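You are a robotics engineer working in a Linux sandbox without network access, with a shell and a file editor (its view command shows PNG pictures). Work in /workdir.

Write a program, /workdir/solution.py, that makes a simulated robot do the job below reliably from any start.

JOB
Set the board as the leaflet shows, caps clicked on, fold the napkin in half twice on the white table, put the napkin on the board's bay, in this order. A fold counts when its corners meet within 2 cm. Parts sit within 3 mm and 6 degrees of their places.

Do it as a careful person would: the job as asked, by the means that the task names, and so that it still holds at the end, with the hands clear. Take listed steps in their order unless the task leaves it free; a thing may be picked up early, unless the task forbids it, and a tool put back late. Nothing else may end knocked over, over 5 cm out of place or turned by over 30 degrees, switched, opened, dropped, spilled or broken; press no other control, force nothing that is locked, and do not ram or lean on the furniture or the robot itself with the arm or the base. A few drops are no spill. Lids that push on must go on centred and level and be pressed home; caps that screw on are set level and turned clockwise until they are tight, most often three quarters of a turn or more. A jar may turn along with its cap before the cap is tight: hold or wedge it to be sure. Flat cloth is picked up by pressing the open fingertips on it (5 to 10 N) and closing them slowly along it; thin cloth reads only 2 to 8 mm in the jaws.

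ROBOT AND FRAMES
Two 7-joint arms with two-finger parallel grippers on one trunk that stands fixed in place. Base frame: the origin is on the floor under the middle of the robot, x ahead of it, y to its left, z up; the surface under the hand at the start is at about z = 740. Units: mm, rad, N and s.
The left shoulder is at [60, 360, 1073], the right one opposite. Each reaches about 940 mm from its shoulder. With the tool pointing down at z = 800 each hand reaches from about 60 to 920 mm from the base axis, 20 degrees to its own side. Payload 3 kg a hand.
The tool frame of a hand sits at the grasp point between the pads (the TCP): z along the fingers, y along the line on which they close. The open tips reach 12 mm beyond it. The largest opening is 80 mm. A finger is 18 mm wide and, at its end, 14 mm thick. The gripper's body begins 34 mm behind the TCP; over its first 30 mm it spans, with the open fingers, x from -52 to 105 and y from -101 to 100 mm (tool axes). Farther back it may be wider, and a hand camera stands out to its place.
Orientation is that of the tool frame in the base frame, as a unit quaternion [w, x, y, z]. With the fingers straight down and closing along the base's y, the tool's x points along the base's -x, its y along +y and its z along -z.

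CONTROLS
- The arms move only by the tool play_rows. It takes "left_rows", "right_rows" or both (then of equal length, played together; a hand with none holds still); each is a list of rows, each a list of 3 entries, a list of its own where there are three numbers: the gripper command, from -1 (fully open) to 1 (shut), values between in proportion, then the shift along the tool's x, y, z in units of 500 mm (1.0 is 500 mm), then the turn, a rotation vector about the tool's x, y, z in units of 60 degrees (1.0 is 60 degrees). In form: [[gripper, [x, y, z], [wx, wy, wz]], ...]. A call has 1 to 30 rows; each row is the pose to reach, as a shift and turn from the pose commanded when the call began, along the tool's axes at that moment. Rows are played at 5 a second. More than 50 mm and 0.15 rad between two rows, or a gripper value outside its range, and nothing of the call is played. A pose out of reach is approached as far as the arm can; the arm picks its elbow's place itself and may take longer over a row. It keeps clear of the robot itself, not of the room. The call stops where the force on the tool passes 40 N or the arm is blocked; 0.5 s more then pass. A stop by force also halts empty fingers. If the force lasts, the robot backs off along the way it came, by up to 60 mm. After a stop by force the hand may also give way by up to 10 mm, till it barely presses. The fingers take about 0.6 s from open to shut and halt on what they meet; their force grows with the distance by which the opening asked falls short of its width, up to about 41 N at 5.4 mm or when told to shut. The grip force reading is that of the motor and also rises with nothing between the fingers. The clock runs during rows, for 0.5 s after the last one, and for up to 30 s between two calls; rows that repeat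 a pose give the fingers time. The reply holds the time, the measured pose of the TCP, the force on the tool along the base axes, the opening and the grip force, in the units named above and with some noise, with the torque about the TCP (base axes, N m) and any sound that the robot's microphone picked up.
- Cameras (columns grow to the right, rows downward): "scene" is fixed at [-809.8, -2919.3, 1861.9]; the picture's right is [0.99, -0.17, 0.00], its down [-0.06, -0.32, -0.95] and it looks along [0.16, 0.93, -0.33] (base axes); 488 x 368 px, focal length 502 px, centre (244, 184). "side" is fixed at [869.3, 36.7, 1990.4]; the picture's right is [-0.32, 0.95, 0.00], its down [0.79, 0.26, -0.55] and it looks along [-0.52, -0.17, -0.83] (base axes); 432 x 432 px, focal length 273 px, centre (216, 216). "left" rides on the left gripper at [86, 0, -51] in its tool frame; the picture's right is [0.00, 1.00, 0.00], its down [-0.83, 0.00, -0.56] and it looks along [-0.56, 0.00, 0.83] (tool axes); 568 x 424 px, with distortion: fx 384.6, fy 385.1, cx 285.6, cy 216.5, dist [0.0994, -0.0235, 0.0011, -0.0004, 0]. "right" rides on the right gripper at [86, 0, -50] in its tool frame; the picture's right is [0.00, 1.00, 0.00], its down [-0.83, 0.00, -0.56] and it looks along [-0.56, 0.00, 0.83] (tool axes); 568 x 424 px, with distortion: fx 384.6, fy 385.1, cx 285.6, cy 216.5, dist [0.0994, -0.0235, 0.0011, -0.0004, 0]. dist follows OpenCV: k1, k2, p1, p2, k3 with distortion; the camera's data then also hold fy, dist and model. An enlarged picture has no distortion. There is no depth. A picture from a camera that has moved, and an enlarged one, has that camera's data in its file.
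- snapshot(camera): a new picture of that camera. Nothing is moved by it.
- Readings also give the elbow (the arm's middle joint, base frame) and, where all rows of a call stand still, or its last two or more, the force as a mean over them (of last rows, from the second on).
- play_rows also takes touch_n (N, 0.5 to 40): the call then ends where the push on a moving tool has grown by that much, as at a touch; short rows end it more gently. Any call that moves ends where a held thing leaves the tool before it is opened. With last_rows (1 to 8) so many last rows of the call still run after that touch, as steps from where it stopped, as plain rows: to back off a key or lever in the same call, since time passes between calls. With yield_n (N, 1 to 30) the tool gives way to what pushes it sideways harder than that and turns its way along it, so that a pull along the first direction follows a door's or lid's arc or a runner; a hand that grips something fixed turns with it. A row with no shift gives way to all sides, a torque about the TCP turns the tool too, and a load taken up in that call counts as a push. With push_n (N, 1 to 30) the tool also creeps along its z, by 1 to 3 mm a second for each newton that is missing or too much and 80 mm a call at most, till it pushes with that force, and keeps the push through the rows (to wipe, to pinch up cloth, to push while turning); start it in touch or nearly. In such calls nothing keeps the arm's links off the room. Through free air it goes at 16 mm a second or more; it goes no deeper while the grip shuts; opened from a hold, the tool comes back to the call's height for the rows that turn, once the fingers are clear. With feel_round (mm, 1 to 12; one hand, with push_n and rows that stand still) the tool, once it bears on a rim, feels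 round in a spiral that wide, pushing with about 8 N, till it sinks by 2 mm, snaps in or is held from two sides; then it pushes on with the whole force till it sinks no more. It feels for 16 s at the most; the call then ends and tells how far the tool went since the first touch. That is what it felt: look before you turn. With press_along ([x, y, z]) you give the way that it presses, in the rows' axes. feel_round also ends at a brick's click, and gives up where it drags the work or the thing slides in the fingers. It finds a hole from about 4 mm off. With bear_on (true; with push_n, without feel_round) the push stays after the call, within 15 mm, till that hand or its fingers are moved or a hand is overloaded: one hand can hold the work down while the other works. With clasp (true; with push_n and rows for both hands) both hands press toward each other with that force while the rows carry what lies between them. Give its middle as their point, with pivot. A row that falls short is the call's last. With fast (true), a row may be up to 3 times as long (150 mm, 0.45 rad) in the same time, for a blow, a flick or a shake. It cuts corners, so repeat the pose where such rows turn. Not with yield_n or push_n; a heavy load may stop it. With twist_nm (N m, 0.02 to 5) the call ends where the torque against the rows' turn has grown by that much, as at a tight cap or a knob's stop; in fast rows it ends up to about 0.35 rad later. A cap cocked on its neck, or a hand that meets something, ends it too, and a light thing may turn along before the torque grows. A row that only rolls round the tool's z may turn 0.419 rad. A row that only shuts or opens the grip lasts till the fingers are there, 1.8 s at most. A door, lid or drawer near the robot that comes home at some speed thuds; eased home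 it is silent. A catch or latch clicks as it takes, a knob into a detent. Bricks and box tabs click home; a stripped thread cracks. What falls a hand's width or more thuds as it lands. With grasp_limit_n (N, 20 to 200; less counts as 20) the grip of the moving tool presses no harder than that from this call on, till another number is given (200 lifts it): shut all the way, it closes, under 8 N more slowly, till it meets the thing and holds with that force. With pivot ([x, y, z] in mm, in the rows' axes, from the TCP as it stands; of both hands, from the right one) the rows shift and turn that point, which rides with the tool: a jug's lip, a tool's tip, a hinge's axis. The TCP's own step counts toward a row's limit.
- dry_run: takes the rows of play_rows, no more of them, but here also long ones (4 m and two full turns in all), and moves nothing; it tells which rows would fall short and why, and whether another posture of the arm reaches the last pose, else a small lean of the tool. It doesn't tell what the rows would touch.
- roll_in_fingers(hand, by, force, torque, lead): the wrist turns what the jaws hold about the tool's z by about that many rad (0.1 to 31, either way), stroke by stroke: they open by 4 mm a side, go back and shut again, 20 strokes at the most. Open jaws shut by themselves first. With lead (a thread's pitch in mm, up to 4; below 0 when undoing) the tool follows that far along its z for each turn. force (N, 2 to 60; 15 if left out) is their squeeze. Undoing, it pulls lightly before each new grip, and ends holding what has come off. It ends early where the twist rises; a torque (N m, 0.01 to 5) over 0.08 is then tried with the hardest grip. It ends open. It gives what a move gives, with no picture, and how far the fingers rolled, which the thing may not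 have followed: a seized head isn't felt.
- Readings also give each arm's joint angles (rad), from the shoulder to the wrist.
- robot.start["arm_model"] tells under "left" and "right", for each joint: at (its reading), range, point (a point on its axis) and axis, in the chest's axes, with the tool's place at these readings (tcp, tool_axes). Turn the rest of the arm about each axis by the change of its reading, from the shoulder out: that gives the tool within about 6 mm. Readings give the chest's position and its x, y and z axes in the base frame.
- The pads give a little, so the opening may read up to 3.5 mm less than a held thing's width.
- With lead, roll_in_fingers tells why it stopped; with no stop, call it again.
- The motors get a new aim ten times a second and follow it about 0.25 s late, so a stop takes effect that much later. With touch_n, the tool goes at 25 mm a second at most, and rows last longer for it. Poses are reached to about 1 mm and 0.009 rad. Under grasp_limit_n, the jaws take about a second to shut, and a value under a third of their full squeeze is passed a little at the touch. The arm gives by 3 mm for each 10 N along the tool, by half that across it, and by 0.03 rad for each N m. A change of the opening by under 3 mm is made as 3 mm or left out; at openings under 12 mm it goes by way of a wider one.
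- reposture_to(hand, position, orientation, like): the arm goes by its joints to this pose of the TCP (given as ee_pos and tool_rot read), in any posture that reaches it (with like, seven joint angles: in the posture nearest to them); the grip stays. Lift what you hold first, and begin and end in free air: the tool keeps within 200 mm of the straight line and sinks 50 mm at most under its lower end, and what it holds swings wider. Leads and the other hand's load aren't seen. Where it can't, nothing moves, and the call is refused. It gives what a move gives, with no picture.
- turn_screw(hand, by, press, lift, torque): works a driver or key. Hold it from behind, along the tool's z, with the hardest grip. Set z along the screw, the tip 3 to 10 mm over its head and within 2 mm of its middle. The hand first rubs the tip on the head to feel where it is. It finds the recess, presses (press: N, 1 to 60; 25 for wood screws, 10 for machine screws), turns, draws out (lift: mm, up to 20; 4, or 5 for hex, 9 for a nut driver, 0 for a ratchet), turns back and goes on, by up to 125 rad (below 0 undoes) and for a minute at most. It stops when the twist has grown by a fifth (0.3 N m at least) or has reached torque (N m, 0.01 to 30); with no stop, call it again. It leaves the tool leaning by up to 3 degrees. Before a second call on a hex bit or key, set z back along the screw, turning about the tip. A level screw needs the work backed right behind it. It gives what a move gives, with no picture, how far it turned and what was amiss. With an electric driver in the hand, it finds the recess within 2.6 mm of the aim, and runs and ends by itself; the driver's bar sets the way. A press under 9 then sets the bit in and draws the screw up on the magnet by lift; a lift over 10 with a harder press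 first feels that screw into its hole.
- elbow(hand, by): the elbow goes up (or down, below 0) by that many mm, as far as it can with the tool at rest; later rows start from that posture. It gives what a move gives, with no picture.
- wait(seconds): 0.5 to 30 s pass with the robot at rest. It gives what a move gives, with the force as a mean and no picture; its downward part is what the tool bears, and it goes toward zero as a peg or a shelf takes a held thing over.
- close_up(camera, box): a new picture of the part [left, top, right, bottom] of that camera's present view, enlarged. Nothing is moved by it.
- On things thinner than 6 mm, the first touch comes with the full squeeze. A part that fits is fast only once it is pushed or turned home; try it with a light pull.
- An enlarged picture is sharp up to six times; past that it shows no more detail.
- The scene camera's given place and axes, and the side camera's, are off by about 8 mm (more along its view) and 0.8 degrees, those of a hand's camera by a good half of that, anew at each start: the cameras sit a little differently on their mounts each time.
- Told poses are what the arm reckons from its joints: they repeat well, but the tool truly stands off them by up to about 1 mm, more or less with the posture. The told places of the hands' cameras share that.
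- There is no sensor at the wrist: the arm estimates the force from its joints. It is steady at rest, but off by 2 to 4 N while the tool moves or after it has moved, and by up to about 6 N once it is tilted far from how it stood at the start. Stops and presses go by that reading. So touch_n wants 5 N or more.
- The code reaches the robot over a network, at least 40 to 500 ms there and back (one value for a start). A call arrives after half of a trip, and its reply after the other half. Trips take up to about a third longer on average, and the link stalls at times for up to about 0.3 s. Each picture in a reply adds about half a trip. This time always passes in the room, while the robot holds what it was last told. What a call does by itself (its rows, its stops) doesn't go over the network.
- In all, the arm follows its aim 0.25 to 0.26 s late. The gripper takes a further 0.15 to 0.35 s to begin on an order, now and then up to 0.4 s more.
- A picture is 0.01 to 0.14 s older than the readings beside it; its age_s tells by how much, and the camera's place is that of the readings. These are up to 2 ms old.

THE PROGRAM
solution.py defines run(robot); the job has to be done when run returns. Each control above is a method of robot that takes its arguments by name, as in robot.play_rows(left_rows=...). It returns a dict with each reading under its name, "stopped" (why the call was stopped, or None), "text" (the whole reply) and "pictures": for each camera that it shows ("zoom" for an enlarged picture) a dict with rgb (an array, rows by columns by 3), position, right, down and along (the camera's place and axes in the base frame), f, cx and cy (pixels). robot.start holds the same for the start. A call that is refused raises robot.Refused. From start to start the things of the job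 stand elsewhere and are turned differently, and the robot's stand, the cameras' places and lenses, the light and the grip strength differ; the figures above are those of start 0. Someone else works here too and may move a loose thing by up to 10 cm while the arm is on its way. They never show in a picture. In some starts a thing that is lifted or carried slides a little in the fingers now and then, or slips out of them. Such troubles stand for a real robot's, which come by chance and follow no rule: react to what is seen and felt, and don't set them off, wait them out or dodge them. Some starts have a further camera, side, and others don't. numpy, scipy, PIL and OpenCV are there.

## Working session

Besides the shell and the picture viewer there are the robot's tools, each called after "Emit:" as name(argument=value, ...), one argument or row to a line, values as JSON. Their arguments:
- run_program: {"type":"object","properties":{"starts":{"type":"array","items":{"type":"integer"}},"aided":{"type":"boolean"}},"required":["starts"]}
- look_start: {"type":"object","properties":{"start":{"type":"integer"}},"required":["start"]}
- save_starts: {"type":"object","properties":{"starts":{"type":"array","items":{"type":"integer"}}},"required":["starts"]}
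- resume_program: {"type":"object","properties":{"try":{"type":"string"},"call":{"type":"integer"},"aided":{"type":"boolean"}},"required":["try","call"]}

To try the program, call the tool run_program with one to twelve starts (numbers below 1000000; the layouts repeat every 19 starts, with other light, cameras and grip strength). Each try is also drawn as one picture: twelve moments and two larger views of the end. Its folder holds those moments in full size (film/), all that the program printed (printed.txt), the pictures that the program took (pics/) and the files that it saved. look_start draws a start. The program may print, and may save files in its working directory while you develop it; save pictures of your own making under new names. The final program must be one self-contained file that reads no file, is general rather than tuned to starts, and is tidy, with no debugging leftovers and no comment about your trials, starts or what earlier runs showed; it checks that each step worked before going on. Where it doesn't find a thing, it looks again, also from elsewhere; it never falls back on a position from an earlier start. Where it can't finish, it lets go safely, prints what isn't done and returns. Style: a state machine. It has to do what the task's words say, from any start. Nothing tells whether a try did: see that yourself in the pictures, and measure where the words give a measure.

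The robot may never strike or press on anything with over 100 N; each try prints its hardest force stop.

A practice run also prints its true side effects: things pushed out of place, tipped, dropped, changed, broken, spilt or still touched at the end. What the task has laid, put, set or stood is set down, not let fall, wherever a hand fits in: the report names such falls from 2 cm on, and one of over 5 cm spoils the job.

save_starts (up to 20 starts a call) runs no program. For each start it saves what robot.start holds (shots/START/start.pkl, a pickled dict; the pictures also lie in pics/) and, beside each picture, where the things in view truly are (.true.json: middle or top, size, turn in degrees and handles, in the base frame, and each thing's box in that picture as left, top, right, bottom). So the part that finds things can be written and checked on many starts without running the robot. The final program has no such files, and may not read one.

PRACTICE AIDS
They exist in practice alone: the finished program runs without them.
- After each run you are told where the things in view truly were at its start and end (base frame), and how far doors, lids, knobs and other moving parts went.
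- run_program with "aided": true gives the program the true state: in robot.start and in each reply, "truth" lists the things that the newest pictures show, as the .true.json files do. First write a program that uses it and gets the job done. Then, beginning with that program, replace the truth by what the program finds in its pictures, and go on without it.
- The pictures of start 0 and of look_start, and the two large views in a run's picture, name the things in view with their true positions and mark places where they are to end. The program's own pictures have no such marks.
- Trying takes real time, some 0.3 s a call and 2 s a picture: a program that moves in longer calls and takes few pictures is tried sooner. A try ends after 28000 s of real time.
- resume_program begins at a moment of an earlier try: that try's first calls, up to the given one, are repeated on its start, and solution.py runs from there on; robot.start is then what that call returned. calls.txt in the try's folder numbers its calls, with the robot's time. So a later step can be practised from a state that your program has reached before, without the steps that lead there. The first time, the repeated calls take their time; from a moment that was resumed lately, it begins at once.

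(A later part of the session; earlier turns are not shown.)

```bash
cd /workdir; cat src/30_board.py src/50_room.py src/60_cloth.py src/70_work.py
```

```text
# ---------------------------------------------------------------- the board

BOARD_HALF = vec(167.5, 105.0)
BOARD_TOP = TABLE + 21.5
BAY = (-160.0, 30.4, 97.4)
BAY_MIDDLE = vec(-65.0, 0.0)
BAY_FLOOR = TABLE + 13
BAY_SPOTS = [(-35.0, 10.0), (-105.0, 10.0), (-65.0, -55.0), (-65.0, 65.0)]
RECESS_FLOOR = TABLE + 13
TABLE_CORNER = vec(-205.0, -222.0)      # the white table's near right corner, in the board's axes
RECESSES = {"cup": (125.0, -62.0, 27.0), "glass": (125.0, 65.0, 28.0),
            "dish": (66.0, 5.0, 22.6), "atomiser": (57.7, -74.0, 11.3)}


def on_board(board, x, y, z=BOARD_TOP):
    """A point given in the axes of the board, whose pose is (x, y, heading)."""
    return vec(board[0], board[1], z) + turn("z", board[2]) @ vec(x, y, 0)


def in_board_axes(board, points):
    return (points[..., :2] - board[:2]) @ turn("z", board[2])[:2, :2]


def ground(board, points):
    """The height of the table or the board under the points."""
    x, y = np.moveaxis(in_board_axes(board, points), -1, 0)
    sunk = (x > BAY[0]) & (x < BAY[1]) & (abs(y) < BAY[2])
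    on_it = (abs(x) < BOARD_HALF[0]) & (abs(y) < BOARD_HALF[1])
    return np.where(sunk, BAY_FLOOR, np.where(on_it, BOARD_TOP, TABLE))


def board_edges(board, eye):
    """Points and tangents of the board's edges in its own axes, and which are on its outline."""
    a, b = BOARD_HALF
    eye = turn("z", -board[2]) @ (eye - vec(board[0], board[1], 0))
    outer = [(a, -b), (a, b), (-a, b), (-a, -b)]
    inner = [(BAY[1], -BAY[2]), (BAY[1], BAY[2]), (BAY[0], BAY[2]), (BAY[0], -BAY[2])]
    side_shows = [eye[0] > a, eye[1] > b, eye[0] < -a, eye[1] < -b]
    points, tangents = [], []
    steps = np.linspace(0.03, 0.97, 40)[:, None]
    for corners in (outer, inner):
        for i in range(4):
            z = TABLE + 0.5 if corners is outer and side_shows[i] else BOARD_TOP
            start, end = vec(*corners[i], z), vec(*corners[(i + 1) % 4], z)
            points.append(start + steps * (end - start))
            tangents.append(np.tile(unit(end - start), (len(steps), 1)))
    angles = np.linspace(0, 2 * np.pi, 40, endpoint=False)
    outward = np.stack([np.cos(angles), np.sin(angles), 0 * angles], 1)
    for x, y, radius in RECESSES.values():
        points.append(vec(x, y, BOARD_TOP) + radius * outward)
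        tangents.append(np.cross(UP, outward))
    points = np.concatenate(points)
    return points, np.concatenate(tangents), np.arange(len(points)) < 4 * len(steps)


def to_base(board, points):
    return points @ turn("z", board[2]).T + vec(board[0], board[1], 0)


def search_board(views):
    """The rough pose of a dark oblong of the board's size on a light ground, and how well it shows."""
    step = 4.0
    xs, ys = np.arange(50, 1150, step), np.arange(-800, 800, step)
    total, count = 0.0, 0.0
    for view in views:
        red, green, blue = np.moveaxis(cv2.GaussianBlur(view.rgb, (0, 0), 1.5), -1, 0)
        cloth = (red > 1.7 * green) & (green < 1.12 * blue)
        shade = np.log(np.where(cloth, np.percentile(green, 90), green) + 10)
        shade, valid = view.flat(np.float32(shade), xs, ys, BOARD_TOP - 4)
        total, count = total + shade * valid, count + valid
    known = np.float32(count > 0)
    shade = np.float32(total / np.maximum(count, 1))
    offsets = grid(span(220, step), span(220, step))
    side = len(span(220, step))
    best = (-1.0, None)
    for angle in span(30, 3):
        local = offsets @ turn("z", angle)[:2, :2]
        contrasts = []
        for axis, sign in ((0, 1), (0, -1), (1, 1), (1, -1)):
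            out = sign * local[:, axis] - BOARD_HALF[axis]
            beside = abs(local[:, 1 - axis]) < BOARD_HALF[1 - axis]
            means = []
            for band in ((out > 3) & (out < 16), (out < -3) & (out > -16)):
                kernel = np.float32(band & beside).reshape(side, side) / (band & beside).sum()
                seen = cv2.filter2D(known, -1, kernel)
                means.append(np.where(seen > 0.4, cv2.filter2D(shade, -1, kernel) / np.maximum(seen, 0.4), np.nan))
            contrasts.append(np.tanh(np.nan_to_num(means[0] - means[1])))
        score = np.mean(contrasts, 0)
        i, j = np.unravel_index(score.argmax(), score.shape)
        if score[i, j] > best[0]:
            best = (float(score[i, j]), vec(xs[i], ys[j], angle))
    return best[1], best[0]


def rising_edges(view, points, tangents, reach):
    """For each point of the board's edges: the strongest dark-to-light step outward, within reach."""
    pixels, normals = view.normals(points, tangents)
    outward = view.project(points + 0.2 * np.cross(tangents, UP)) - pixels
    normals = normals * np.sign((normals * outward).sum(1))[:, None]
    offsets = span(np.ceil(reach) + 1, 0.5)
    lines = pixels[:, None] + normals[:, None] * offsets[:, None]
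    sideways = np.stack([-normals[:, 1], normals[:, 0]], 1)[:, None]
    grey = cv2.GaussianBlur(view.rgb.mean(2), (0, 0), 0.7)
    values = np.mean([sample(grey, lines + k * sideways) for k in span(2, 1)], 0)
    rise = values[:, 2:] - values[:, :-2]
    rows, peak = np.arange(len(rise)), rise[:, 1:-1].argmax(1) + 1
    before, top, after = (rise[rows, peak + k] for k in (-1, 0, 1))
    shift = offsets[peak + 1] + 0.25 * (before - after) / np.minimum(before - 2 * top + after, -1e-6)
    good = view.shows(pixels) & (top >= before) & (top >= after) & (top > 0.08 * values.mean(1) + 1)
    return (pixels + normals * shift[:, None])[good], normals[good], good


def fit_board(views, board, mount=None, reaches=(14, 6, 3, 1.5, 1)):
    """Fit the board's pose to its edges, and with a first guess of it the camera's mount too.

    Returns the pose, the mount and the share of the edge points in view that fit.
    """
    guess = np.r_[board, [] if mount is None else mount]
    start = guess.copy()
    slack = vec(100, 100, 30, 10, 10, 18, 25, 25, 25, 20)[:len(guess)]
    share = 0.0
    for reach in reaches:
        matches, in_view = [], 0
        for view in views:
            points, tangents, outline = board_edges(guess, view.eye)
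            if reach > 4:
                points, tangents = points[outline], tangents[outline]
            placed = to_base(guess, points)
            pixels_per_mm = view.focal[0] / (view.eye[2] - BOARD_TOP)
            found, normals, good = rising_edges(
                view, placed, tangents @ turn("z", guess[2]).T, max(2, reach * pixels_per_mm))
            matches.append((view, points[good], found, normals, pixels_per_mm))
            in_view += view.shows(view.project(placed)).sum()

        def misses(values):
            out = []
            for view, points, found, normals, pixels_per_mm in matches:
                if mount is not None:
                    view.remount(values[3:])
                out.append(((view.project(to_base(values, points)) - found) * normals).sum(1) / pixels_per_mm)
            return np.concatenate(out)

        def costs(values, scale=max(0.2, reach / 8)):
            scaled = misses(values) / scale
            return np.r_[np.sign(scaled) * np.sqrt(np.log1p(scaled ** 2)), 3 * (values - start) / slack]

        guess = least_squares(costs, guess).x
        share = (abs(misses(guess)) < 0.7).sum() / max(in_view, 30)
    return guess[:3], guess[3:], share


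def fit_mount(views, board):
    """The same for an unknown mount; edges near the board may mislead a wide search, so narrower ones follow."""
    for first in (14, 8, 5):
        fit = fit_board(views, board, np.zeros(7), (first, min(first, 6), 3, 1.5, 1))
        if fit[2] > 0.6:
            break
    return fit


# ---------------------------------------------------------------- keeping clear

LEAFLET_WIDTH = 420.0
MARGIN = 27.0       # kept on the way; it also covers a part that slides down in the fingers


@dataclass
class Obstacle:
    """An upright oblong with rounded corners; with no size of its own it is a cylinder, with a slope a tent."""
    middle: np.ndarray
    top: float
    half: tuple = (0.0, 0.0)
    angle: float = 0.0
    radius: float = 0.0
    caution: float = 1.0    # the share of the usual margin that is kept from it
    slope: float = 0.0

    def gaps(self, points):
        """How far the points lie beside it, and how far above it."""
        local = abs((points[..., :2] - self.middle[:2]) @ turn("z", self.angle)[:2, :2])
        out = local - self.half
        beside = norm(np.maximum(out, 0)) + np.minimum(out.max(-1), 0) - self.radius
        return beside, points[..., 2] - self.top + self.slope * local[..., 0]

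    def distance(self, points):
        beside, above = self.gaps(points)
        return np.maximum(beside, above / np.hypot(1, self.slope)) / self.caution

    def lift(self, points):
        """How far each point must rise to pass it safely."""
        beside, above = self.gaps(points)
        rise = np.minimum(MARGIN * np.hypot(1, self.slope) - above, self.top + MARGIN - points[..., 2])
        return np.where(beside < MARGIN * self.caution, rise, -np.inf)


def board_obstacles(board):
    blocks = [(0, 0, BAY_FLOOR, BOARD_HALF), (99, 0, BOARD_TOP, (68.5, 105)), (-164, 0, BOARD_TOP, (4, 105)),
              (0, 101, BOARD_TOP, (167, 4)), (0, -101, BOARD_TOP, (167, 4))]
    return [Obstacle(on_board(board, x, y), top, half, board[2], caution=0.5) for x, y, top, half in blocks]


def part_obstacles(part, place):
    """Cylinders that hold a part; if it stands, one for each stretch of it that is wider than all above."""
    if not place.upright:
        points = [place.point(height) for height in np.linspace(0, part.height, 5)]
        return [Obstacle(point, point[2] + part.radius, radius=part.radius) for point in points]
    found, widest = [], 0.0
    for (r0, _), (r1, top) in reversed(list(zip(part.profile, part.profile[1:]))):
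        if max(r0, r1) > widest:
            widest = max(r0, r1)
            found.append(Obstacle(place.foot, place.foot[2] + top, radius=widest))
    return found


def hand_points(opening):
    """Points on the gripper's fingers, body, camera and wrist, in the tool's axes."""
    points = [grid([-9, 0, 9], vec(-1, 1) * (opening / 2 + out), [z])
              for z, thick in ((12, 14), (-5, 14), (-22, 26)) for out in (2, thick)]
    points += [grid([-half, 0, half], span(101, 101 / 8), [z]) for z, half in ((-34, 20), (-60, 26), (-95, 31))]
    points += [grid([-52, -38], [-17, 0, 17], [-42, -78]), grid([74, 91, 108], [-13, 0, 13], [-43, -78]),
               grid([40, 57], [0], [-75]), grid([0], [-95, 95], [-120, -155])]
    points += [55 * level(angle)[None] + vec(0, 0, z) for angle in range(0, 360, 30) for z in (-105, -170, -240)]
    return np.concatenate(points)


def clearance(points, obstacles):
    """The least distance from the obstacles of each set of points (the last axis but one)."""
    return np.min([obstacle.distance(points).min(-1) for obstacle in obstacles], 0)


def carried(points, poses):
    """Points in the tool's axes, at each of the poses."""
    return np.array([pose[:3] + points @ axes_of(pose).T for pose in poses])


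def route(hand, start, goal, points, obstacles, slope):
    """Poses that take the hand over the obstacles as low as is safe, climbing no steeper than slope."""
    routes = []
    for back in (0, 60, 130):
        corners = [shifted(pose, (-back, 0, 0)) for pose in (start, goal)] if back else []
        poses = np.array([start] + in_steps({hand: start}, {hand: corners + [goal]}, 19)[0][hand])
        placed = carried(points, poses)
        least = poses[:, 2] + np.max([obstacle.lift(placed).max(-1) for obstacle in obstacles], 0)
        least[[0, -1]] = np.maximum(least[[0, -1]], (start[2], goal[2]))
        way = np.r_[0, np.cumsum(norm(np.diff(poses[:, :2], axis=0)))]
        poses[:, 2] = (least - slope * abs(way[:, None] - way)).max(1)
        routes.append((poses[:, 2].max() + 0.6 * back + 20 * max(strain(hand, pose, 0) for pose in poses), poses))
    poses = min(routes, key=lambda way: way[0])[1]
    bends = [i for i in range(1, len(poses) - 1) if norm(poses[i - 1] - 2 * poses[i] + poses[i + 1]) > 0.5]
    return [poses[0], *poses[bends], poses[-1], goal]


def coloured_obstacles(views, whites, colour, xs, ys, top, least_area):
    """Low things of one colour lying on the table, each as an oblong."""
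    votes, seen = 0.0, 0.0
    for view, white in zip(views, whites):
        mask, valid = view.flat(colour_mask(view, white, colour), xs, ys, (TABLE + top) / 2)
        votes, seen = votes + mask * valid, seen + valid
    step = xs[1] - xs[0]
    mask = cv2.morphologyEx(np.uint8(votes > 0.6 * seen), cv2.MORPH_OPEN, np.ones((int(16 / step),) * 2))
    obstacles = []
    for outline in cv2.findContours(mask, cv2.RETR_EXTERNAL, cv2.CHAIN_APPROX_NONE)[0]:
        if cv2.contourArea(outline) * step ** 2 > least_area:
            middle, size, angle = cv2.minAreaRect(np.float32(np.c_[xs[outline[:, 0, 1]], ys[outline[:, 0, 0]]]))
            obstacles.append(Obstacle(vec(*middle), top, tuple(vec(*size) / 2), angle))
    return obstacles


def leaflet_foot(views, board):
    """The middle and heading of the long dark line on which the leaflet stands behind the board, or None."""
    step = 2.0
    xs, ys = board[0] + np.arange(100, 560, step), board[1] + span(460, step)
    votes, seen = 0.0, 0.0
    for view in views:
        shade = np.log(cv2.GaussianBlur(view.rgb.mean(2), (0, 0), 0.7) + 10)
        lines = cv2.morphologyEx(shade, cv2.MORPH_BLACKHAT, np.ones((7, 7)))
        lines, valid = view.flat(cv2.dilate(np.tanh(5 * lines), np.ones((3, 3))), xs, ys, TABLE + 1)
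        votes, seen = votes + lines * valid, seen + valid
    lines = np.float32(votes / np.maximum(seen, 1))
    angles, aheads, asides = span(16, 0.5), np.arange(BOARD_HALF[0] + 10, 440, step), span(440, step)
    local = grid(aheads, asides).reshape(len(aheads), len(asides), 2)
    places = np.array([board[:2] + local @ turn("z", angle)[:2, :2].T for angle in angles])
    cells = (places - vec(xs[0], ys[0])) / step
    scores = np.array([cv2.blur(sample(lines, cell[..., ::-1]), (int(LEAFLET_WIDTH / step) + 1, 1)) for cell in cells])
    scores[:, 6:] -= scores[:, :-6].copy()
    scores[:, :6] = scores[:, :, abs(asides - 50) > 120] = 0
    by_distance = scores.max((0, 2))
    if by_distance.max() < 0.15:
        return None
    nearest = int(np.argmax(by_distance > 0.75 * by_distance.max()))
    k, i, j = np.unravel_index(scores[:, nearest:nearest + 4].argmax(), scores[:, nearest:nearest + 4].shape)
    return vec(*places[k, nearest + i, j], angles[k])


def leaflet_obstacle(foot, spare):
    """A leaflet is a tent that leans back from its foot."""
    middle = vec(*foot[:2], 0) + 96 * level(foot[2])
    return Obstacle(middle, TABLE + 275, (100, LEAFLET_WIDTH / 2 + spare), foot[2], slope=2.75)


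# ---------------------------------------------------------------- the napkin

NAPKIN = 261.0
HANG = 103.5                # how far the napkin hangs below fingers that hold its middle
LANE = -62.0                # the line across the board along which it is drawn into the bay
TIPS_DOWN = TABLE + 13      # height of the grasp point with the fingertips on flat cloth
PLEAT_TRIES = [(48, 3.3), (52, 3.3), (46, 3.3), (50, 4.6)]      # opening to start from, thickest pleat to accept


@dataclass
class Outline:
    """The napkin's border as seen from above, and the least oblong round it."""
    border: np.ndarray
    middle: np.ndarray
    angle: float
    size: np.ndarray
    area: float = 0.0
    whole: bool = False

    def point(self, x, y, z=TABLE):
        """A point given in the oblong's axes."""
        return vec(*self.middle[:2], z) + turn("z", self.angle) @ vec(x, y, 0)

    def corner(self, direction):
        """The corner that points in a direction, counted from the oblong's x axis."""
        outward = level(self.angle + direction)
        depth = self.border @ outward[:2]
        return vec(*self.border[depth > depth.max() - 1].mean(0), TABLE) + 1.5 * outward

    def fits(self, size, tolerance):
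        return bool((abs(self.size - size) < tolerance).all() and self.area > 0.8 * self.size.prod())


def napkin_outline(views, white, near, z, angle):
    """The outline of the red cloth near a point, with the oblong's axes nearest to that angle; or None."""
    xs, ys = near[0] + span(330, 1), near[1] + span(400, 1)
    red, seen = 0.0, 0.0
    for view in views:
        mask, valid = view.flat(colour_mask(view, white, "red"), xs, ys, z)
        red, seen = red + mask * valid, seen + valid
    mask = cv2.morphologyEx(np.uint8(red > 0.55 * seen), cv2.MORPH_OPEN, np.ones((3, 3)))
    mask = cv2.morphologyEx(mask, cv2.MORPH_CLOSE, np.ones((5, 5)))
    borders = cv2.findContours(mask, cv2.RETR_EXTERNAL, cv2.CHAIN_APPROX_NONE)[0]
    cells = max(borders, key=cv2.contourArea, default=None)
    if cells is None or cv2.contourArea(cells) < 3000:
        return None
    rows, columns = cells[:, 0, 1], cells[:, 0, 0]
    whole = bool(cv2.erode(np.uint8(seen > 0), np.ones((7, 7)), borderValue=0)[rows, columns].all())
    border = np.c_[xs[rows], ys[columns]]
    angle += (cv2.minAreaRect(np.float32(border))[2] - angle + 45) % 90 - 45
    axes = turn("z", angle)[:2, :2]
    low, high = (border @ axes).min(0), (border @ axes).max(0)
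    return Outline(border, vec(*axes @ (low + high) / 2, TABLE), angle, high - low + 1, cv2.contourArea(cells), whole)


def lies_as_seen(view, white, outline):
    """Whether a close picture shows the napkin within the outline that was found before."""
    points = outline.middle + grid(span(220, 3), span(220, 3), [3])
    depth = np.array([cv2.pointPolygonTest(np.float32(outline.border[::8]), tuple(p[:2]), True) for p in points])
    pixels = view.project(points)
    telling = view.shows(pixels) & (abs(depth) > 7) & (abs(depth) < 25)
    red = sample(colour_mask(view, white, "red"), pixels[telling]) > 0.5
    return bool(np.sum(red != (depth[telling] > 0)) <= 0.25 * len(red))


# ---------------------------------------------------------------- the workplace

class Workplace:
    """What is known of the table, and the states that find it out. A state returns the next state."""

    def __init__(self, robot):
        self.arms = Arms(robot)
        self.mounts = {hand: np.zeros(7) for hand in HANDS}
        self.whites = {}
        self.board = None
        self.surveyed = False
        self.overviews = []     # the hands and their views from which the things on the table are found
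        self.fixed = []         # what stands about and is no part of the job
        self.places = {}        # where each part is known to be
        self.lost = {}          # where each missing part was last
        self.home = []          # the parts that are in their places
        self.napkin = None
        self.tries = Counter()

    def seat_of(self, part):
        """Where the part belongs."""
        if not part.host:
            return Place(on_board(self.board, *RECESSES[part.name][:2], part.seat_z), UP)
        foot = self.seat_of(PARTS[part.host]).foot
        if part.host in self.home:
            foot = foot + (self.places[part.host].foot - foot) * (1.0 if part.click_force else 0.5)
        return Place(vec(*foot[:2], part.seat_z), UP)

    def obstacles(self, without=None, seated=()):
        """All that is in the way, or will be once some more parts are seated."""
        found = [Obstacle(vec(0, 0), TABLE, radius=5000, caution=0.5)] + self.fixed
        if self.board is not None:
            found += board_obstacles(self.board)
        if self.napkin:
            found.append(Obstacle(self.napkin.middle, TABLE + 35, self.napkin.size / 2, self.napkin.angle))
        for name, place in (self.places | {part.name: self.seat_of(part) for part in seated}).items():
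            if name != without:
                found += part_obstacles(PARTS[name], place)
        return found + [Obstacle(point, BOARD_TOP + PARTS[name].height, radius=130)
                        for name, point in self.lost.items() if name != without and name not in self.places]

    def park(self, hand):
        arms, goal = self.arms, PARKED[hand]
        if norm(arms.pose(hand)[:2] - goal[:2]) > 30:
            way = route(hand, arms.pose(hand), goal, hand_points(OPEN), self.obstacles(), 0)
            way = [within_reach(hand, pose) for pose in way]
            if arms.twist(hand) < 1.4 or arms.can_follow(hand, way):
                arms.move(hand, *way)
            else:
                heights = [at_height(arms.pose(hand), z) for z in np.arange(goal[2], TABLE + 190, -25)]
                arms.move(hand, next((pose for pose in heights if arms.can_follow(hand, [pose])), heights[-1]))
                arms.untwist(hand, goal)
        if arms.twist(hand) > 0.7:
            arms.untwist(hand, goal)

    def make_room(self, hand):
        """Get the other hand out of the way, and this arm out of a twisted posture."""
        self.park(other(hand))
        if self.arms.twist(hand) > 1.4:
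            self.park(hand)

    def travel(self, hand, goal):
        """Take the empty hand up as far as need be, across, and down to the goal."""
        self.make_room(hand)
        self.arms.openings[hand] = OPEN
        way = route(hand, self.arms.pose(hand), goal, hand_points(OPEN), self.obstacles(), 0)
        self.arms.move(hand, *[within_reach(hand, pose) for pose in way + [goal]])

    def view(self, hand):
        return View(self.arms.picture(hand), self.mounts[hand])

    def look_from(self, hand, pose):
        self.travel(hand, pose)
        self.arms.settle(hand)
        return self.view(hand)

    def look(self, hand, point, height, yaw=0.0, tilt=-25):
        """A picture of a point of the table from that height, with the nearest tilt that the arm can reach."""
        poses = [camera_pose(vec(*point[:2], TABLE), height, yaw, angle) for angle in range(-25, 26, 5)]
        return self.look_from(hand, min(poses, key=lambda pose: strain(hand, pose, 30) + abs(pose[4] - tilt) / 100))

    def find_board(self):
        arms = self.arms
        for hand in HANDS:
            arms.move(hand, at_height(arms.pose(hand), max(arms.pose(hand)[2], 1060)))
        arms.follow({hand: [at_height(PARKED[hand], 1080)] for hand in HANDS})
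        self.overviews = []
        for points in ([(450, -150), (690, -100)], [(450, 200), (690, 200)], [(450, -450), (690, -450)]):
            for point in points:
                self.overviews.append((nearer_hand(point), self.look(nearer_hand(point), point, 440)))
            views = [view for _, view in self.overviews]
            rough, score = search_board(views)
            if score > 0.35 and fit_mount(views[-2:], rough)[2] > 0.5:
                self.board = rough
                return self.calibrate
        raise Failed("the board is not to be seen")

    def calibrate(self):
        """Find how each hand's camera sits, from pictures of the board taken from all round."""
        for hand, side in (("left", 1), ("right", -1)):
            middle = on_board(self.board, -30, 40 * side, TABLE + 190)
            views = [self.look(hand, on_board(self.board, -60, 30 * side), 380)]
            for angle in (-130, -40, 50):
                views.append(self.look_from(hand, pose_of(middle, arm_heading(hand, middle) + side * angle)))
            views.append(self.look(hand, on_board(self.board, 70, 0), 290))
            board, mount, share = fit_mount(views, self.board)
            if share < 0.55:
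                raise Failed(f"the {hand} camera does not agree with the board")
            self.board, self.mounts[hand] = board, mount
            self.whites[hand] = table_colour(views, board)
            self.overviews += [(hand, view) for view in views]
        for hand, view in self.overviews:
            view.remount(self.mounts[hand])
        return self.survey

    def search_area(self):
        return self.board[0] + np.arange(-230, 400, 1.5), self.board[1] + np.arange(-255, 640, 1.5)

    def survey(self):
        """Find the loose parts and what else stands on the table."""
        hands, views = [], []
        for name in self.home:
            self.places[name] = self.seat_of(PARTS[name])
        rounds = [[("right", -70, -120), ("right", 160, -120), ("right", 190, 60),
                   ("left", 180, 220), ("left", 160, 440), ("left", -70, 320)],
                  [("left", 60, 330), ("left", 280, 330), ("left", -100, 500), ("left", 250, 560),
                   ("right", 40, -220), ("right", 280, -200), ("right", -160, -220)]]
        for stops, height in zip(rounds, (420, 370)):
            for hand, x, y in stops:
                hands.append(hand)
                views.append(self.look(hand, on_board(self.board, x, y), height))
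                self.overviews.append((hand, views[-1]))
            if all([self.spot(part) for part in PARTS.values() if part.name not in self.home]):
                break
        whites = [self.whites[hand] for hand in hands]
        xs, ys = self.search_area()
        foot, spare = leaflet_foot(views, self.board), 6
        if foot is None:
            farthest = [p.foot[0] + 45 for p in self.places.values() if abs(p.foot[1] - self.board[1] - 25) < 200]
            foot, spare = vec(max([self.board[0] + 200, *farthest]), self.board[1] + 55, 0), 55
        bottles = Obstacle(on_board(self.board, 0, -800), TABLE + 108, (600, 490), self.board[2])
        neighbour = leaflet_obstacle(vec(*on_board(self.board, 295, -520)[:2], 0), 5)
        self.fixed = [leaflet_obstacle(foot, spare), neighbour, bottles]
        self.fixed += coloured_obstacles(views, whites, "green", xs, ys, TABLE + 35, 3000)
        self.fixed += coloured_obstacles(views, whites, "black", xs[xs > self.board[0] - 190],
                                         ys[ys > self.board[1] + 110], TABLE + 12, 2000)
        self.surveyed = True
        return self.choose

    def spot(self, part):
        """Note where a loose part stands: where a picture shows its colours and most pictures its contour."""
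        hints, found = [], []
        for hand, view in self.overviews:
            if view.eye[2] > TABLE + 330:
                hints += [(score, foot) for score, foot in sightings(view, self.whites[hand], part, *self.search_area())
                          if (abs(in_board_axes(self.board, foot)) > BOARD_HALF + 5).any()
                          and not self.taken(view, part, Place(foot, UP))]
        for score, foot in sorted(hints, key=lambda hint: -hint[0]):
            if len(found) < 8 and all(norm(foot - known) > 8 for _, known in found):
                ends = np.array([foot, foot + part.height * UP])
                fits = sorted((fit_place(view, part, foot, reach=3.6, finest=0.6)[1] for _, view in self.overviews
                               if view.shows(view.project(ends)).all()), reverse=True)
                found.append((np.sqrt(score) * np.mean(fits[:max(2, int(0.6 * len(fits)))] or 0), foot))
        score, foot = max(found, key=lambda guess: guess[0], default=(0, None))
        if score > (0.1 if part.clear else 0.18):
            self.places[part.name] = Place(foot, UP)
        return part.name in self.places

    def taken(self, view, part, place):
        """Whether what shows at that place is the atomiser's gilt top rather than the cap."""
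        if part.name != "cap" or "atomiser" not in self.places:
            return False
        top = self.places["atomiser"].point(68)
        return norm(view.project(place.point(part.height / 2)) - view.project(top)) < 16 * view.scale(top)

    def lose(self, part, near):
        self.places.pop(part.name, None)
        self.lost[part.name] = near
```

```bash
cd /workdir; sed -n 1,300p src/75_setting.py
```

```text
# ---------------------------------------------------------------- setting the board

RETRY_OFFSETS = [(0, 0), (0, 0), (-1.3, 0), (1.3, 0), (0, 1.3), (0, -1.3)]     # ahead of the hand, and to its left


@dataclass
class Plan:
    """How one hand takes a part and where it sets it down."""
    hand: str
    pick: np.ndarray
    put: np.ndarray
    goal: Place
    final: bool
    cost: float


def tilt_for(held, axis, yaw):
    """The tilt of the hand at which what it holds has that axis."""
    return (np.degrees(np.arctan2(-held.axis[0], -held.axis[2]) - np.arctan2(axis @ level(yaw), axis[2])) + 180) % 360 - 180


def tips_depth(tilt):
    """How far the fingertips reach below the grasp point."""
    return 12 * np.cos(np.radians(tilt)) + 9 * abs(np.sin(np.radians(tilt)))


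def in_tool_axes(place, pose):
    return Place((place.foot - pose[:3]) @ axes_of(pose), place.axis @ axes_of(pose))


def in_base_axes(held, pose):
    return Place(pose[:3] + axes_of(pose) @ held.foot, axes_of(pose) @ held.axis)


def pose_for(held, goal, yaw):
    """The pose of the hand that brings what it holds to the goal."""
    pose = pose_of(goal.foot, yaw, tilt_for(held, goal.axis, yaw))
    return shifted(pose, -axes_of(pose) @ held.foot)


class Setting(Workplace):
    """The states that put the parts in their places."""

    def __init__(self, robot):
        super().__init__(robot)
        self.part = None
        self.plan = None
        self.origin = None      # where the part was taken from
        self.gripped = None     # the place of the part in the tool's axes as it was taken
        self.held = None        # the same as it is now
        self.doubtful = {"stopper", "cap"}      # parts of which it is not sure which way up they are
        self.guesses = []       # where the search has already thought to see the missing part
        self.trust = 0.0        # the evidence for the way in which the cap is taken to point

    def search(self):
        """Look closely for a missing part, standing or lying: first where it was last, then all over."""
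        part = self.part
        spots = [on_board(self.board, x, y) for x in (150, -80) for y in (-170, 40, 250, 460)]
        if part.name in self.lost:
            last = self.lost[part.name]
            spots = [last] + sorted(spots, key=lambda spot: norm(spot[:2] - last[:2]))
        others = [obstacle for name, place in self.places.items() for obstacle in part_obstacles(PARTS[name], place)]
        for near in spots:
            hand = nearer_hand(near)
            views = [self.look(hand, near, 330, arm_heading(hand, near) + angle, -10) for angle in (-35, 35)]
            found = []
            for score, place in scan(views, self.whites[hand], part, self.board, near, 140):
                middle = place.point(part.height / 2)
                score -= 0.06 * sum(norm(middle - guess) < 20 for guess in self.guesses)
                score -= 0.08 * (norm(place.foot - self.seat_of(part).foot) < 15)       # its empty seat looks alike
                free = all(obstacle.gaps(middle)[0] > 5 for obstacle in others)
                if free and not any(self.taken(view, part, place) for view in views):
                    found.append((score, place))
            score, place = max(found, key=lambda guess: guess[0], default=(0, None))
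            if score > (0.17 if part.clear else 0.21):
                self.guesses.append(place.point(part.height / 2))
                self.note = (score, place.point(part.height / 2), place.axis)
                self.places[part.name] = place
                return self.examine
        self.guesses = []
        raise Failed(f"the {part.name} is nowhere to be seen")

    def examine(self):
        """Look at a part closely from two sides, to tell whether it stands, lies or is upside down."""
        part, believed = self.part, self.places[self.part.name]
        middle = believed.point(part.height / 2)
        options = []
        for hand in HANDS:
            poses = [camera_pose(middle, 140 + part.height - tilt, yaw, tilt)
                     for yaw in free_yaws(hand, middle)[::2] for tilt in (5, 15, 25)]
            poses = self.ranked(hand, poses, OPEN, self.obstacles(), apart=65)
            options.append((sum(cost - 100 for cost, _ in poses), hand, [pose for _, pose in poses]))
        _, hand, poses = min(options, key=lambda option: option[0])
        self.doubtful.discard(part.name)
        self.trust = 0.0
        if poses:
            views = [self.look_from(hand, pose) for pose in poses]
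            found = scan(views, self.whites[hand], part, self.board, middle, 12 + part.height / 2)
            self.note = tuple(x for score, place in found[:3] for x in (score, place.point(part.height / 2), place.axis))
            if not found or found[0][0] < (0.17 if part.clear else 0.2):
                self.lose(part, self.lost.get(part.name, middle))
                raise Failed(f"the {part.name} is not where it was seen")
            self.places[part.name] = max(found, key=lambda guess: guess[0] + 0.025 * guess[1].axis @ believed.axis)[1]
        return self.choose

    def pick_pose(self, part, yaw, tilt):
        """The pose in which the fingers hold the part where it is; they close across a leaning one."""
        place = self.places[part.name]
        if abs(place.axis[2]) < 0.99:
            yaw += (heading(place.axis) - yaw + 90) % 180 - 90
        point = place.point(part.grip_height if place.axis[2] > -0.9 else part.height / 3)
        return pose_of(vec(*point[:2], max(point[2], ground(self.board, point) + tips_depth(tilt) + 2.5)), yaw, tilt)

    def ranked(self, hand, poses, opening, obstacles, apart=50):
        """Of poses to come straight down to, the best few that differ, with their costs."""
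        if not poses:
            return []
        gaps = clearance(carried(hand_points(opening), poses), obstacles)
        costs = np.maximum(0, 16 - gaps) ** 2 / 6
        for i, pose in enumerate(poses):
            costs[i] += abs(pose[3] - arm_heading(hand, pose)) / 15
            costs[i] += max(strain(hand, shifted(pose, z * UP), 30) for z in (0, 100)) / 3
        best = []
        for i in np.argsort(costs):
            if gaps[i] > 2.5 and strain(hand, poses[i], 0) == 0 and all(abs(poses[i][3] - p[3]) > apart for _, p in best):
                best.append((costs[i], poses[i]))
        return best[:2]

    def picks(self, hand, part, obstacles):
        """The ways in which a hand can take a part, with their costs."""
        place = self.places[part.name]
        yaws = free_yaws(hand, place.foot)
        for tilt in (0, 7, 14, 21, 27, 34, -10, -20, -30, -39) if place.upright else range(-60, 31, 5):
            poses = [self.pick_pose(part, yaw, tilt) for yaw in (yaws if abs(place.axis[2]) >= 0.99 else yaws[::9])]
            poses = [pose for pose in poses if yaws[0] <= pose[3] <= yaws[-1]]
            yield from self.ranked(hand, poses, min(OPEN, part.grip_width + 16), obstacles)

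    def effort(self, part, seated=()):
        """About what it costs to take a part, once some others are seated."""
        obstacles, least = self.obstacles(part.name, seated), np.inf
        for cost, _ in (pick for hand in HANDS for pick in self.picks(hand, part, obstacles)):
            least = min(least, cost)
            if least < 20:
                break
        return least

    def waiting(self):
        return [part for part in PARTS.values() if part.name not in self.home]

    def next_part(self):
        """The next part of the leaflet; but first one that is missing, or that the others are about to shut in."""
        waiting = self.waiting()
        missing = [part for part in waiting if part.name not in self.places]
        if missing:
            return missing[0]
        for i, part in enumerate(waiting):
            later = self.effort(part, waiting[:i])
            if later > 30 and self.effort(part) < later - 10:
                return part
        return waiting[0]

    def free_spots(self):
        """Spots in the bay where the part can be set aside."""
        spots = [on_board(self.board, x, y, BAY_FLOOR) for x, y in BAY_SPOTS]
        others = [place.foot for name, place in self.places.items() if name != self.part.name]
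        return [spot for spot in spots if all(norm((spot - foot)[:2]) > 65 for foot in others)][:2]

    def goals(self):
        """Where the part may be put, as (point, lean of its axis, cost, whether that is its place).

        A part that has to be turned over need not be brought quite upright: its weight does the rest.
        """
        part, place = self.part, self.places[self.part.name]
        spots = self.free_spots()
        here = place.point(part.height / 2)
        here = vec(*here[:2], ground(self.board, here))
        goals = [(self.seat_of(part).foot, 0, 0, True)] * (part is self.waiting()[0])
        if place.upright:
            return goals + [(spot, 0, 22, False) for spot in spots if here[2] != BAY_FLOOR]
        for point, cost in ((here, 20), (spots[0], 25)):
            goals += [(point, lean, cost + abs(lean), False) for lean in part.steady * span(1, 0.25)]
        lying = [(spots[0], 90)] + [(here, 80)] * (max(part.slants) > 10)
        return goals + [(point, sign * lean, cost + lean - 90, False)
                        for point, cost in lying for sign in (-1, 1) for lean in (90, 100, 105, 110)]

    def put_pose(self, held, point, lean, yaw):
        """The pose that holds the part on a point with that lean; a lying part may have to drop a little."""
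        rest = self.part.resting(turn("z", yaw) @ turn("y", lean) @ UP)
        pose = pose_for(held, Place(point + rest.foot, rest.axis), yaw)
        return at_height(pose, max(pose[2], point[2] + tips_depth(pose[4]) + 4)) if abs(lean) >= 90 else pose

    def plans(self, hand):
        part, place = self.part, self.places[self.part.name]
        obstacles, goals = self.obstacles(without=part.name), self.goals()
        for pick_cost, pick in self.picks(hand, part, obstacles):
            held = in_tool_axes(place, pick)
            for point, lean, extra, final in goals:
                slant = self.put_pose(held, point, lean, 0)[4]
                if not (-40 < slant < 28 if final else -62 < slant < 36):
                    continue
                yaws = free_yaws(hand, point)[::1 if final else 3]
                puts = [self.put_pose(held, point, lean, yaw) for yaw in yaws]
                for cost, put in self.ranked(hand, puts, part.grip_width + 10, obstacles):
                    cost += pick_cost + extra + (0.3 if final or place.upright else 0.05) * abs(slant)
                    yield Plan(hand, pick, put, in_base_axes(held, put), final, cost)

    def feasible(self, plan):
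        self.make_room(plan.hand)
        over_pick, over_put = shifted(plan.pick, 80 * UP), shifted(plan.put, (self.part.depth + 30) * UP)
        return self.arms.can_follow(plan.hand, [over_pick, plan.pick, over_pick, over_put, plan.put])

    def choose(self):
        """Take the next part and plan which hand moves it, and how."""
        if not self.surveyed:
            return self.find_board
        if not self.waiting():
            return self.check_board
        self.part = self.next_part()
        if self.part.name not in self.places:
            return self.search
        if self.part.name in self.doubtful:
            return self.examine
        self.tries[self.part.name] += 1
        if self.tries[self.part.name] > 12:
            return self.finish
        plans = sorted((plan for hand in HANDS for plan in self.plans(hand)), key=lambda plan: plan.cost)
        self.plan = next(filter(self.feasible, plans[:25]), None)
        return self.approach if self.plan else self.fetch

    def rough_plans(self, hand):
        """Plans, each with an opening, to take a lying part any way round and lay it in the bay."""
        part, place = self.part, self.places[self.part.name]
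        middle, spot = place.point(part.height / 2), self.free_spots()[0]
        floor = float(ground(self.board, middle))
        obstacles = self.obstacles(without=part.name)
        for yaw in free_yaws(hand, middle)[::2]:
            along = abs(place.axis @ level(yaw + 90))
            opening = part.height * along + 2 * part.radius * np.sqrt(1 - along ** 2) + 9
            picks = [pose_of(vec(*middle[:2], max(middle[2], floor + tips_depth(tilt) + 2.5)), yaw, tilt)
                     for tilt in (0, 12, 24, -12, -24, -36) if opening < OPEN]
            for cost, pick in self.ranked(hand, picks, opening, obstacles):
                puts = [pose_of(spot + (pick[2] - floor) * UP, angle, pick[4]) for angle in free_yaws(hand, spot)[::3]]
                for more, put in self.ranked(hand, puts, OPEN, obstacles)[:1]:
                    goal = in_base_axes(in_tool_axes(place, pick), put)
                    yield Plan(hand, pick, put, goal, False, cost + more + opening / 2), opening

    def fetch(self):
        """Bring an awkwardly lying part to the bay, where there is room to take it properly."""
        part, arms = self.part, self.arms
        place = self.places[part.name]
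        plans = [] if place.upright else [plan for hand in HANDS for plan in self.rough_plans(hand)]
        self.plan, opening = next((plan for plan in sorted(plans, key=lambda plan: plan[0].cost)[:25]
                                   if self.feasible(plan[0])), (None, None))
        if self.plan is None:
            raise Failed(f"no hand gets at the {part.name}")
        hand, pick, put = self.plan.hand, self.plan.pick, self.plan.put
        self.travel(hand, shifted(pick, (2 * part.radius + 20) * UP))
        arms.grip(hand, opening, opening)
        self.lose(part, place.foot)
        if arms.move(hand, pick, step=5, touch_n=8):
            raise Failed(f"the {part.name} is not between the fingers")
        arms.grip(hand, 0, 0, grasp_limit_n=28)
        if arms.width(hand) < 4:
            raise Failed(f"the fingers missed the {part.name}")
        self.held, self.origin = in_tool_axes(place, pick), None
        way = route(hand, pick, shifted(put, MARGIN * UP), self.bulk(), self.obstacles(without=part.name), 0.8)
        arms.move(hand, *way, step=15)
        arms.move(hand, shifted(put, -2 * UP), step=3, touch_n=6)
        return self.release

    def refresh(self, part, view, reach):
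        """Measure a part's place again; returns whether it is still about there."""
        place = self.places[part.name]
        if abs(place.axis[2]) > 0.99:
            foot, score = fit_place(view, part, place.foot, place.axis, reach)
            axis = place.axis
        else:
            foot, axis, score = fit_pose([view], part, place.foot, place.axis, np.diag([reach, reach, 1]) / 3,
                                         [6 * UP], place.point(part.height / 2))
        self.note = (foot - place.foot, score)
        there = score > part.least_match * (0.5 if part.clear and not place.upright else 1)
        if there:
            self.places[part.name] = Place(foot, axis)
        return there

    def approach(self):
        """Hover over the part and see whether it is still there."""
        part, hand = self.part, self.plan.hand
        place = self.places[part.name]
        top = max(place.foot[2], place.point(part.height)[2])
        hover = at_height(self.plan.pick, max(top + 70, self.plan.pick[2] + 85))
        view = self.look_from(hand, pose_of(hover[:3], hover[3], max(hover[4], 0)))
        if not self.refresh(part, view, 9.0):
            self.lose(part, place.foot)
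            raise Failed(f"the {part.name} is not where it was seen")
        place = self.places[part.name]
        if part.name == "cap":
            self.trust += right_way_round(view, part, place)
            if self.trust < 0:
                self.trust = -self.trust
```

```bash
cd /workdir; sed -n 300,530p src/75_setting.py
```

```text
                self.trust = -self.trust
                self.places[part.name] = Place(place.point(part.height), -place.axis)
                return self.choose
        self.lost.pop(part.name, None)
        self.travel(hand, hover)
        return self.grasp

    def grasp(self):
        part, hand, arms = self.part, self.plan.hand, self.arms
        pick = self.pick_pose(part, *self.plan.pick[3:5])
        arms.openings[hand] = min(OPEN, part.grip_width + 16)
        arms.move(hand, shifted(pick, 42 * UP), shifted(pick, 42 * UP), step=25)
        place = self.places[part.name]
        there = self.refresh(part, self.view(hand), 3.0)
        pick = self.pick_pose(part, *pick[3:5])
        if not there or arms.move(hand, pick, step=5, touch_n=8):
            self.lose(part, place.foot)
            raise Failed(f"the {part.name} is not under the fingers")
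        arms.grip(hand, 0, 0, grasp_limit_n=28)
        arms.clicked = False
        self.origin = self.places.pop(part.name)
        held = in_tool_axes(self.origin, arms.pose(hand))
        self.held = self.gripped = Place(held.foot * vec(1, 0, 1), unit(held.axis * vec(1, 0, 1)))
        if abs(arms.width(hand) + 1.5 - part.grip_width) > 5:
            raise Dropped(f"the fingers missed the {part.name}")
        return self.carry

    def depth(self):
        return self.part.depth if self.plan.final else 0.0

    def over_goal(self, height):
        goal = self.seat_of(self.part) if self.plan.final else self.plan.goal
        return shifted(pose_for(self.held, goal, self.plan.put[3]), height * UP)

    def move_held(self, *poses, **options):
        hand = self.plan.hand
        touched = self.arms.move(hand, *poses, **options)
        if self.arms.width(hand) < self.part.grip_width - 8:
            raise Dropped("it slipped out of the fingers")
        return touched

    def bulk(self):
        """Points on the hand and on the part that it holds, in the tool's axes."""
        ends = [self.held.point(height) + circle(self.held.axis, self.part.radius) for height in (0, self.part.height)]
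        return np.concatenate([hand_points(self.arms.width(self.plan.hand)), *ends])

    def carry(self):
        """Carry the part low and gently, so that little can happen to it."""
        hand, self.tries["seat"] = self.plan.hand, 0
        way = route(hand, self.arms.pose(hand), self.over_goal(self.depth() + MARGIN), self.bulk(), self.obstacles(), 0.8)
        self.move_held(way[0], step=8)
        self.move_held(*way[1:], way[-1], step=20)
        return self.align

    def align(self):
        """Over the seat: measure it, and how the part lies in the fingers, in one picture."""
        part, hand = self.part, self.plan.hand
        self.arms.settle(hand)
        view, now = self.view(hand), self.arms.pose(hand)
        board, _, share = fit_board([view], self.board, reaches=(4, 2, 1))
        if share < 0.4 and self.plan.final and not part.host:
            board, _, share = fit_board([view], self.board)
            if share < 0.3:
                self.surveyed = False
                raise Failed("the board is not where it was")
        self.note = (board - self.board, share)
        if share > 0.4 and self.plan.final:
            self.board = board
        if part.host and self.plan.final:
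            note = self.note
            self.refresh(PARTS[part.host], view, 3.0)
            self.note = note + self.note
        self.measure_hold(view, now)
        return self.set_down

    def measure_hold(self, view, now):
        """Find how far the part has slid down in the fingers, then how it is shifted and turned in them."""
        part, place = self.part, in_base_axes(self.gripped, now)
        drop = np.argmax([fit_place(view, part, place.foot - drop * UP, place.axis, 1.5, 0.25)[1] - 0.05 * (drop > 0)
                          for drop in range(24)])
        side, foot = axes_of(now)[:, 1], place.foot - drop * UP
        ahead = np.cross(side, UP)
        firm, loose = (fit_pose([view], part, foot, place.axis, [along * ahead, 0.8 * side, along * UP],
                                [swing * side, 0.6 * ahead], now[:3]) for along, swing in ((0.25, 0.15), (2, 4)))
        margin = 0.0 if drop > 4 or self.tries["seat"] % 2 else 0.12
        foot, axis, score = loose if loose[2] > firm[2] + margin else firm
        self.note += ('drop', drop, 'firm', (firm[0] - place.foot) @ np.c_[ahead, side, UP], firm[2], 'loose', (loose[0] - place.foot) @ np.c_[ahead, side, UP], np.degrees((loose[1] - place.axis) @ ahead), loose[2])
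        if score < 0.12:
            raise Failed(f"the {part.name} has turned in the fingers")
        self.held = in_tool_axes(Place(foot, axis), now)

    def aim(self, height, offset):
        """Come down in short steps to a height over the goal, evening out the arm's errors; tells of a touch."""
        hand = self.plan.hand
        for above, gain in ((12, 1.0), (6, 0.6), (0, 0.5), (0, 0.5), (0, 0.5)):
            now, goal = self.arms.pose(hand), shifted(self.over_goal(height + above), offset)
            miss = in_base_axes(self.held, goal).foot - in_base_axes(self.held, now).foot
            if norm(miss[:2]) < 0.4 and abs(miss[2]) < 1.5:
                break
            target = goal if gain == 1 else shifted(now, miss * vec(gain, gain, 1))
            if self.move_held(target, target, step=10, touch_n=7):
                return True
        return False

    def set_down(self):
        """Lower the part till it touches; if it has not sunk into its seat, lift it and aim again."""
        part, hand, arms = self.part, self.plan.hand, self.arms
        tries, depth = self.tries["seat"], self.depth()
        offset = turn("z", self.plan.put[3]) @ vec(*RETRY_OFFSETS[tries], 0)
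        touched = self.aim(depth + 3, offset)
        if depth > 25 and not touched:
            touched = self.aim(4, offset)
        if not touched:
            now = arms.pose(hand)
            slide = max(0.0, (in_base_axes(self.gripped, now).foot - in_base_axes(self.held, now).foot)[2])
            self.move_held(at_height(now, self.over_goal(-3 - slide)[2]), step=2, touch_n=5.5)
        self.note = ((arms.pose(hand) - self.over_goal(0))[:3],)
        if not self.plan.final or arms.clicked or self.has_sunk():
            return self.release
        self.tries["seat"] += 1
        self.move_held(at_height(arms.pose(hand), self.over_goal(depth + MARGIN)[2]), step=6)
        if self.tries["seat"] < len(RETRY_OFFSETS):
            return self.align
        raise Failed(f"the {part.name} does not go into its place")

    def has_sunk(self):
        """Whether the part has touched down in its seat. If the hand is too high, it is on the rim or has slid."""
        part, hand = self.part, self.plan.hand
        now = self.arms.pose(hand)
        short = in_base_axes(self.gripped, now).foot[2] - part.seat_z
        if short < 5:
            return True
        view, place = self.view(hand), in_base_axes(self.held, now)
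        inside, on_rim, *elsewhere = (fit_place(view, part, vec(*place.foot[:2], part.seat_z + z), place.axis, 2.4)[1]
                                      for z in (0, min(part.depth, short), *np.arange(short, 4, -2)))
        self.note += ('short', short, inside, on_rim, elsewhere)
        return inside > max(on_rim + 0.04, 0.85 * max(elsewhere), 0.2)

    def let_go(self, hand, rise):
        self.arms.grip(hand, *[min(OPEN, self.arms.width(hand) + 12)] * 2)
        self.held = None
        self.arms.shift(hand, rise * UP, step=10)

    def release(self):
        part, hand = self.part, self.plan.hand
        place = self.places[part.name] = self.seat_of(part) if self.plan.final else self.plan.goal
        self.lost.pop(part.name, None)
        self.guesses = []
        self.let_go(hand, 42)
        if place.axis[2] > 0.999:
            return self.inspect
        self.doubtful.add(part.name)
        return self.choose

    def inspect(self):
        """See that the part has stayed where it was put."""
        part, hand = self.part, self.plan.hand
        meant = self.places[part.name]
        self.arms.openings[hand] = OPEN
        self.arms.shift(hand, 35 * UP)
        self.arms.settle(hand)
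        if not self.refresh(part, self.view(hand), 6.0):
            self.lose(part, meant.foot)
            raise Failed(f"the {part.name} did not stay where it was put")
        miss = norm(self.places[part.name].foot - meant.foot)
        allowed = 1.5 if part.name == "carafe" and self.tries[part.name] < 3 else 2.8
        if self.plan.final and (miss < allowed or self.arms.clicked):
            if part.click_force and not self.arms.clicked:
                return self.press
            self.home.append(part.name)
        return self.choose

    def press(self):
        """Press the stopper or the cap with the shut fingers till it clicks."""
        part, arms = self.part, self.arms
        tips = self.places[part.name].point(part.height + 12.5)
        options = [(cost + 5 * (hand != self.plan.hand), hand, pose) for hand in HANDS for cost, pose in self.ranked(
            hand, [pose_of(tips, yaw) for yaw in free_yaws(hand, tips)], 0, self.obstacles(without=part.name))]
        if not options:
            raise Failed(f"no hand can press the {part.name}")
        _, hand, pose = min(options, key=lambda option: option[0])
        self.plan.hand = hand
        self.travel(hand, shifted(pose, 45 * UP))
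        arms.grip(hand, 0, 0)
        arms.move(hand, shifted(pose, 8 * UP), step=10)
        arms.move(hand, shifted(pose, -2 * UP), step=2, touch_n=5.5)
        for force in (part.click_force, part.click_force + 4, 30):
            arms.grip(hand, *[0] * 10, push_n=force)
            if arms.clicked:
                break
        arms.shift(hand, (0.55 * force + 30) * UP, step=8)
        if not arms.clicked:
            raise Failed(f"the {part.name} did not click")
        return self.inspect

    def check_board(self):
        """See from above that all parts still stand in their places."""
        middle = on_board(self.board, 95, 0)
        views = [self.look("right", middle, 340, arm_heading("right", middle) + angle) for angle in (-20, 20)]
        hosts = [part.host for part in PARTS.values() if part.click_force]
        self.note = ()
        for part in PARTS.values():
            seat = self.places[part.name].foot
            fits = [fit_place(view, part, seat, reach=5.0) for view in views]
            self.note += (part.name, [[norm(foot - seat), score] for foot, score in fits])
            if part.name not in hosts and not any(norm(foot - seat) < 3.5 and score > 0.2 for foot, score in fits):
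                self.home.remove(part.name)
                self.lose(part, seat)
                raise Failed(f"the {part.name} has left its place")
        return self.finish if "napkin" in self.home else self.look_at_napkin

    def put_back(self):
        """Get rid of a part that the fingers still hold: where it came from, or else straight down."""
        plan, arms = self.plan, self.arms
        if self.origin and plan.goal is not self.origin:
            self.plan = Plan(plan.hand, plan.pick, plan.pick, self.origin, False, 0)
            return self.carry
        self.origin = None
        arms.move(plan.hand, at_height(arms.pose(plan.hand), TABLE + 14), step=5, touch_n=6)
        self.lose(self.part, in_base_axes(self.held, arms.pose(plan.hand)).foot)
        self.let_go(plan.hand, 60)
        return self.choose
```

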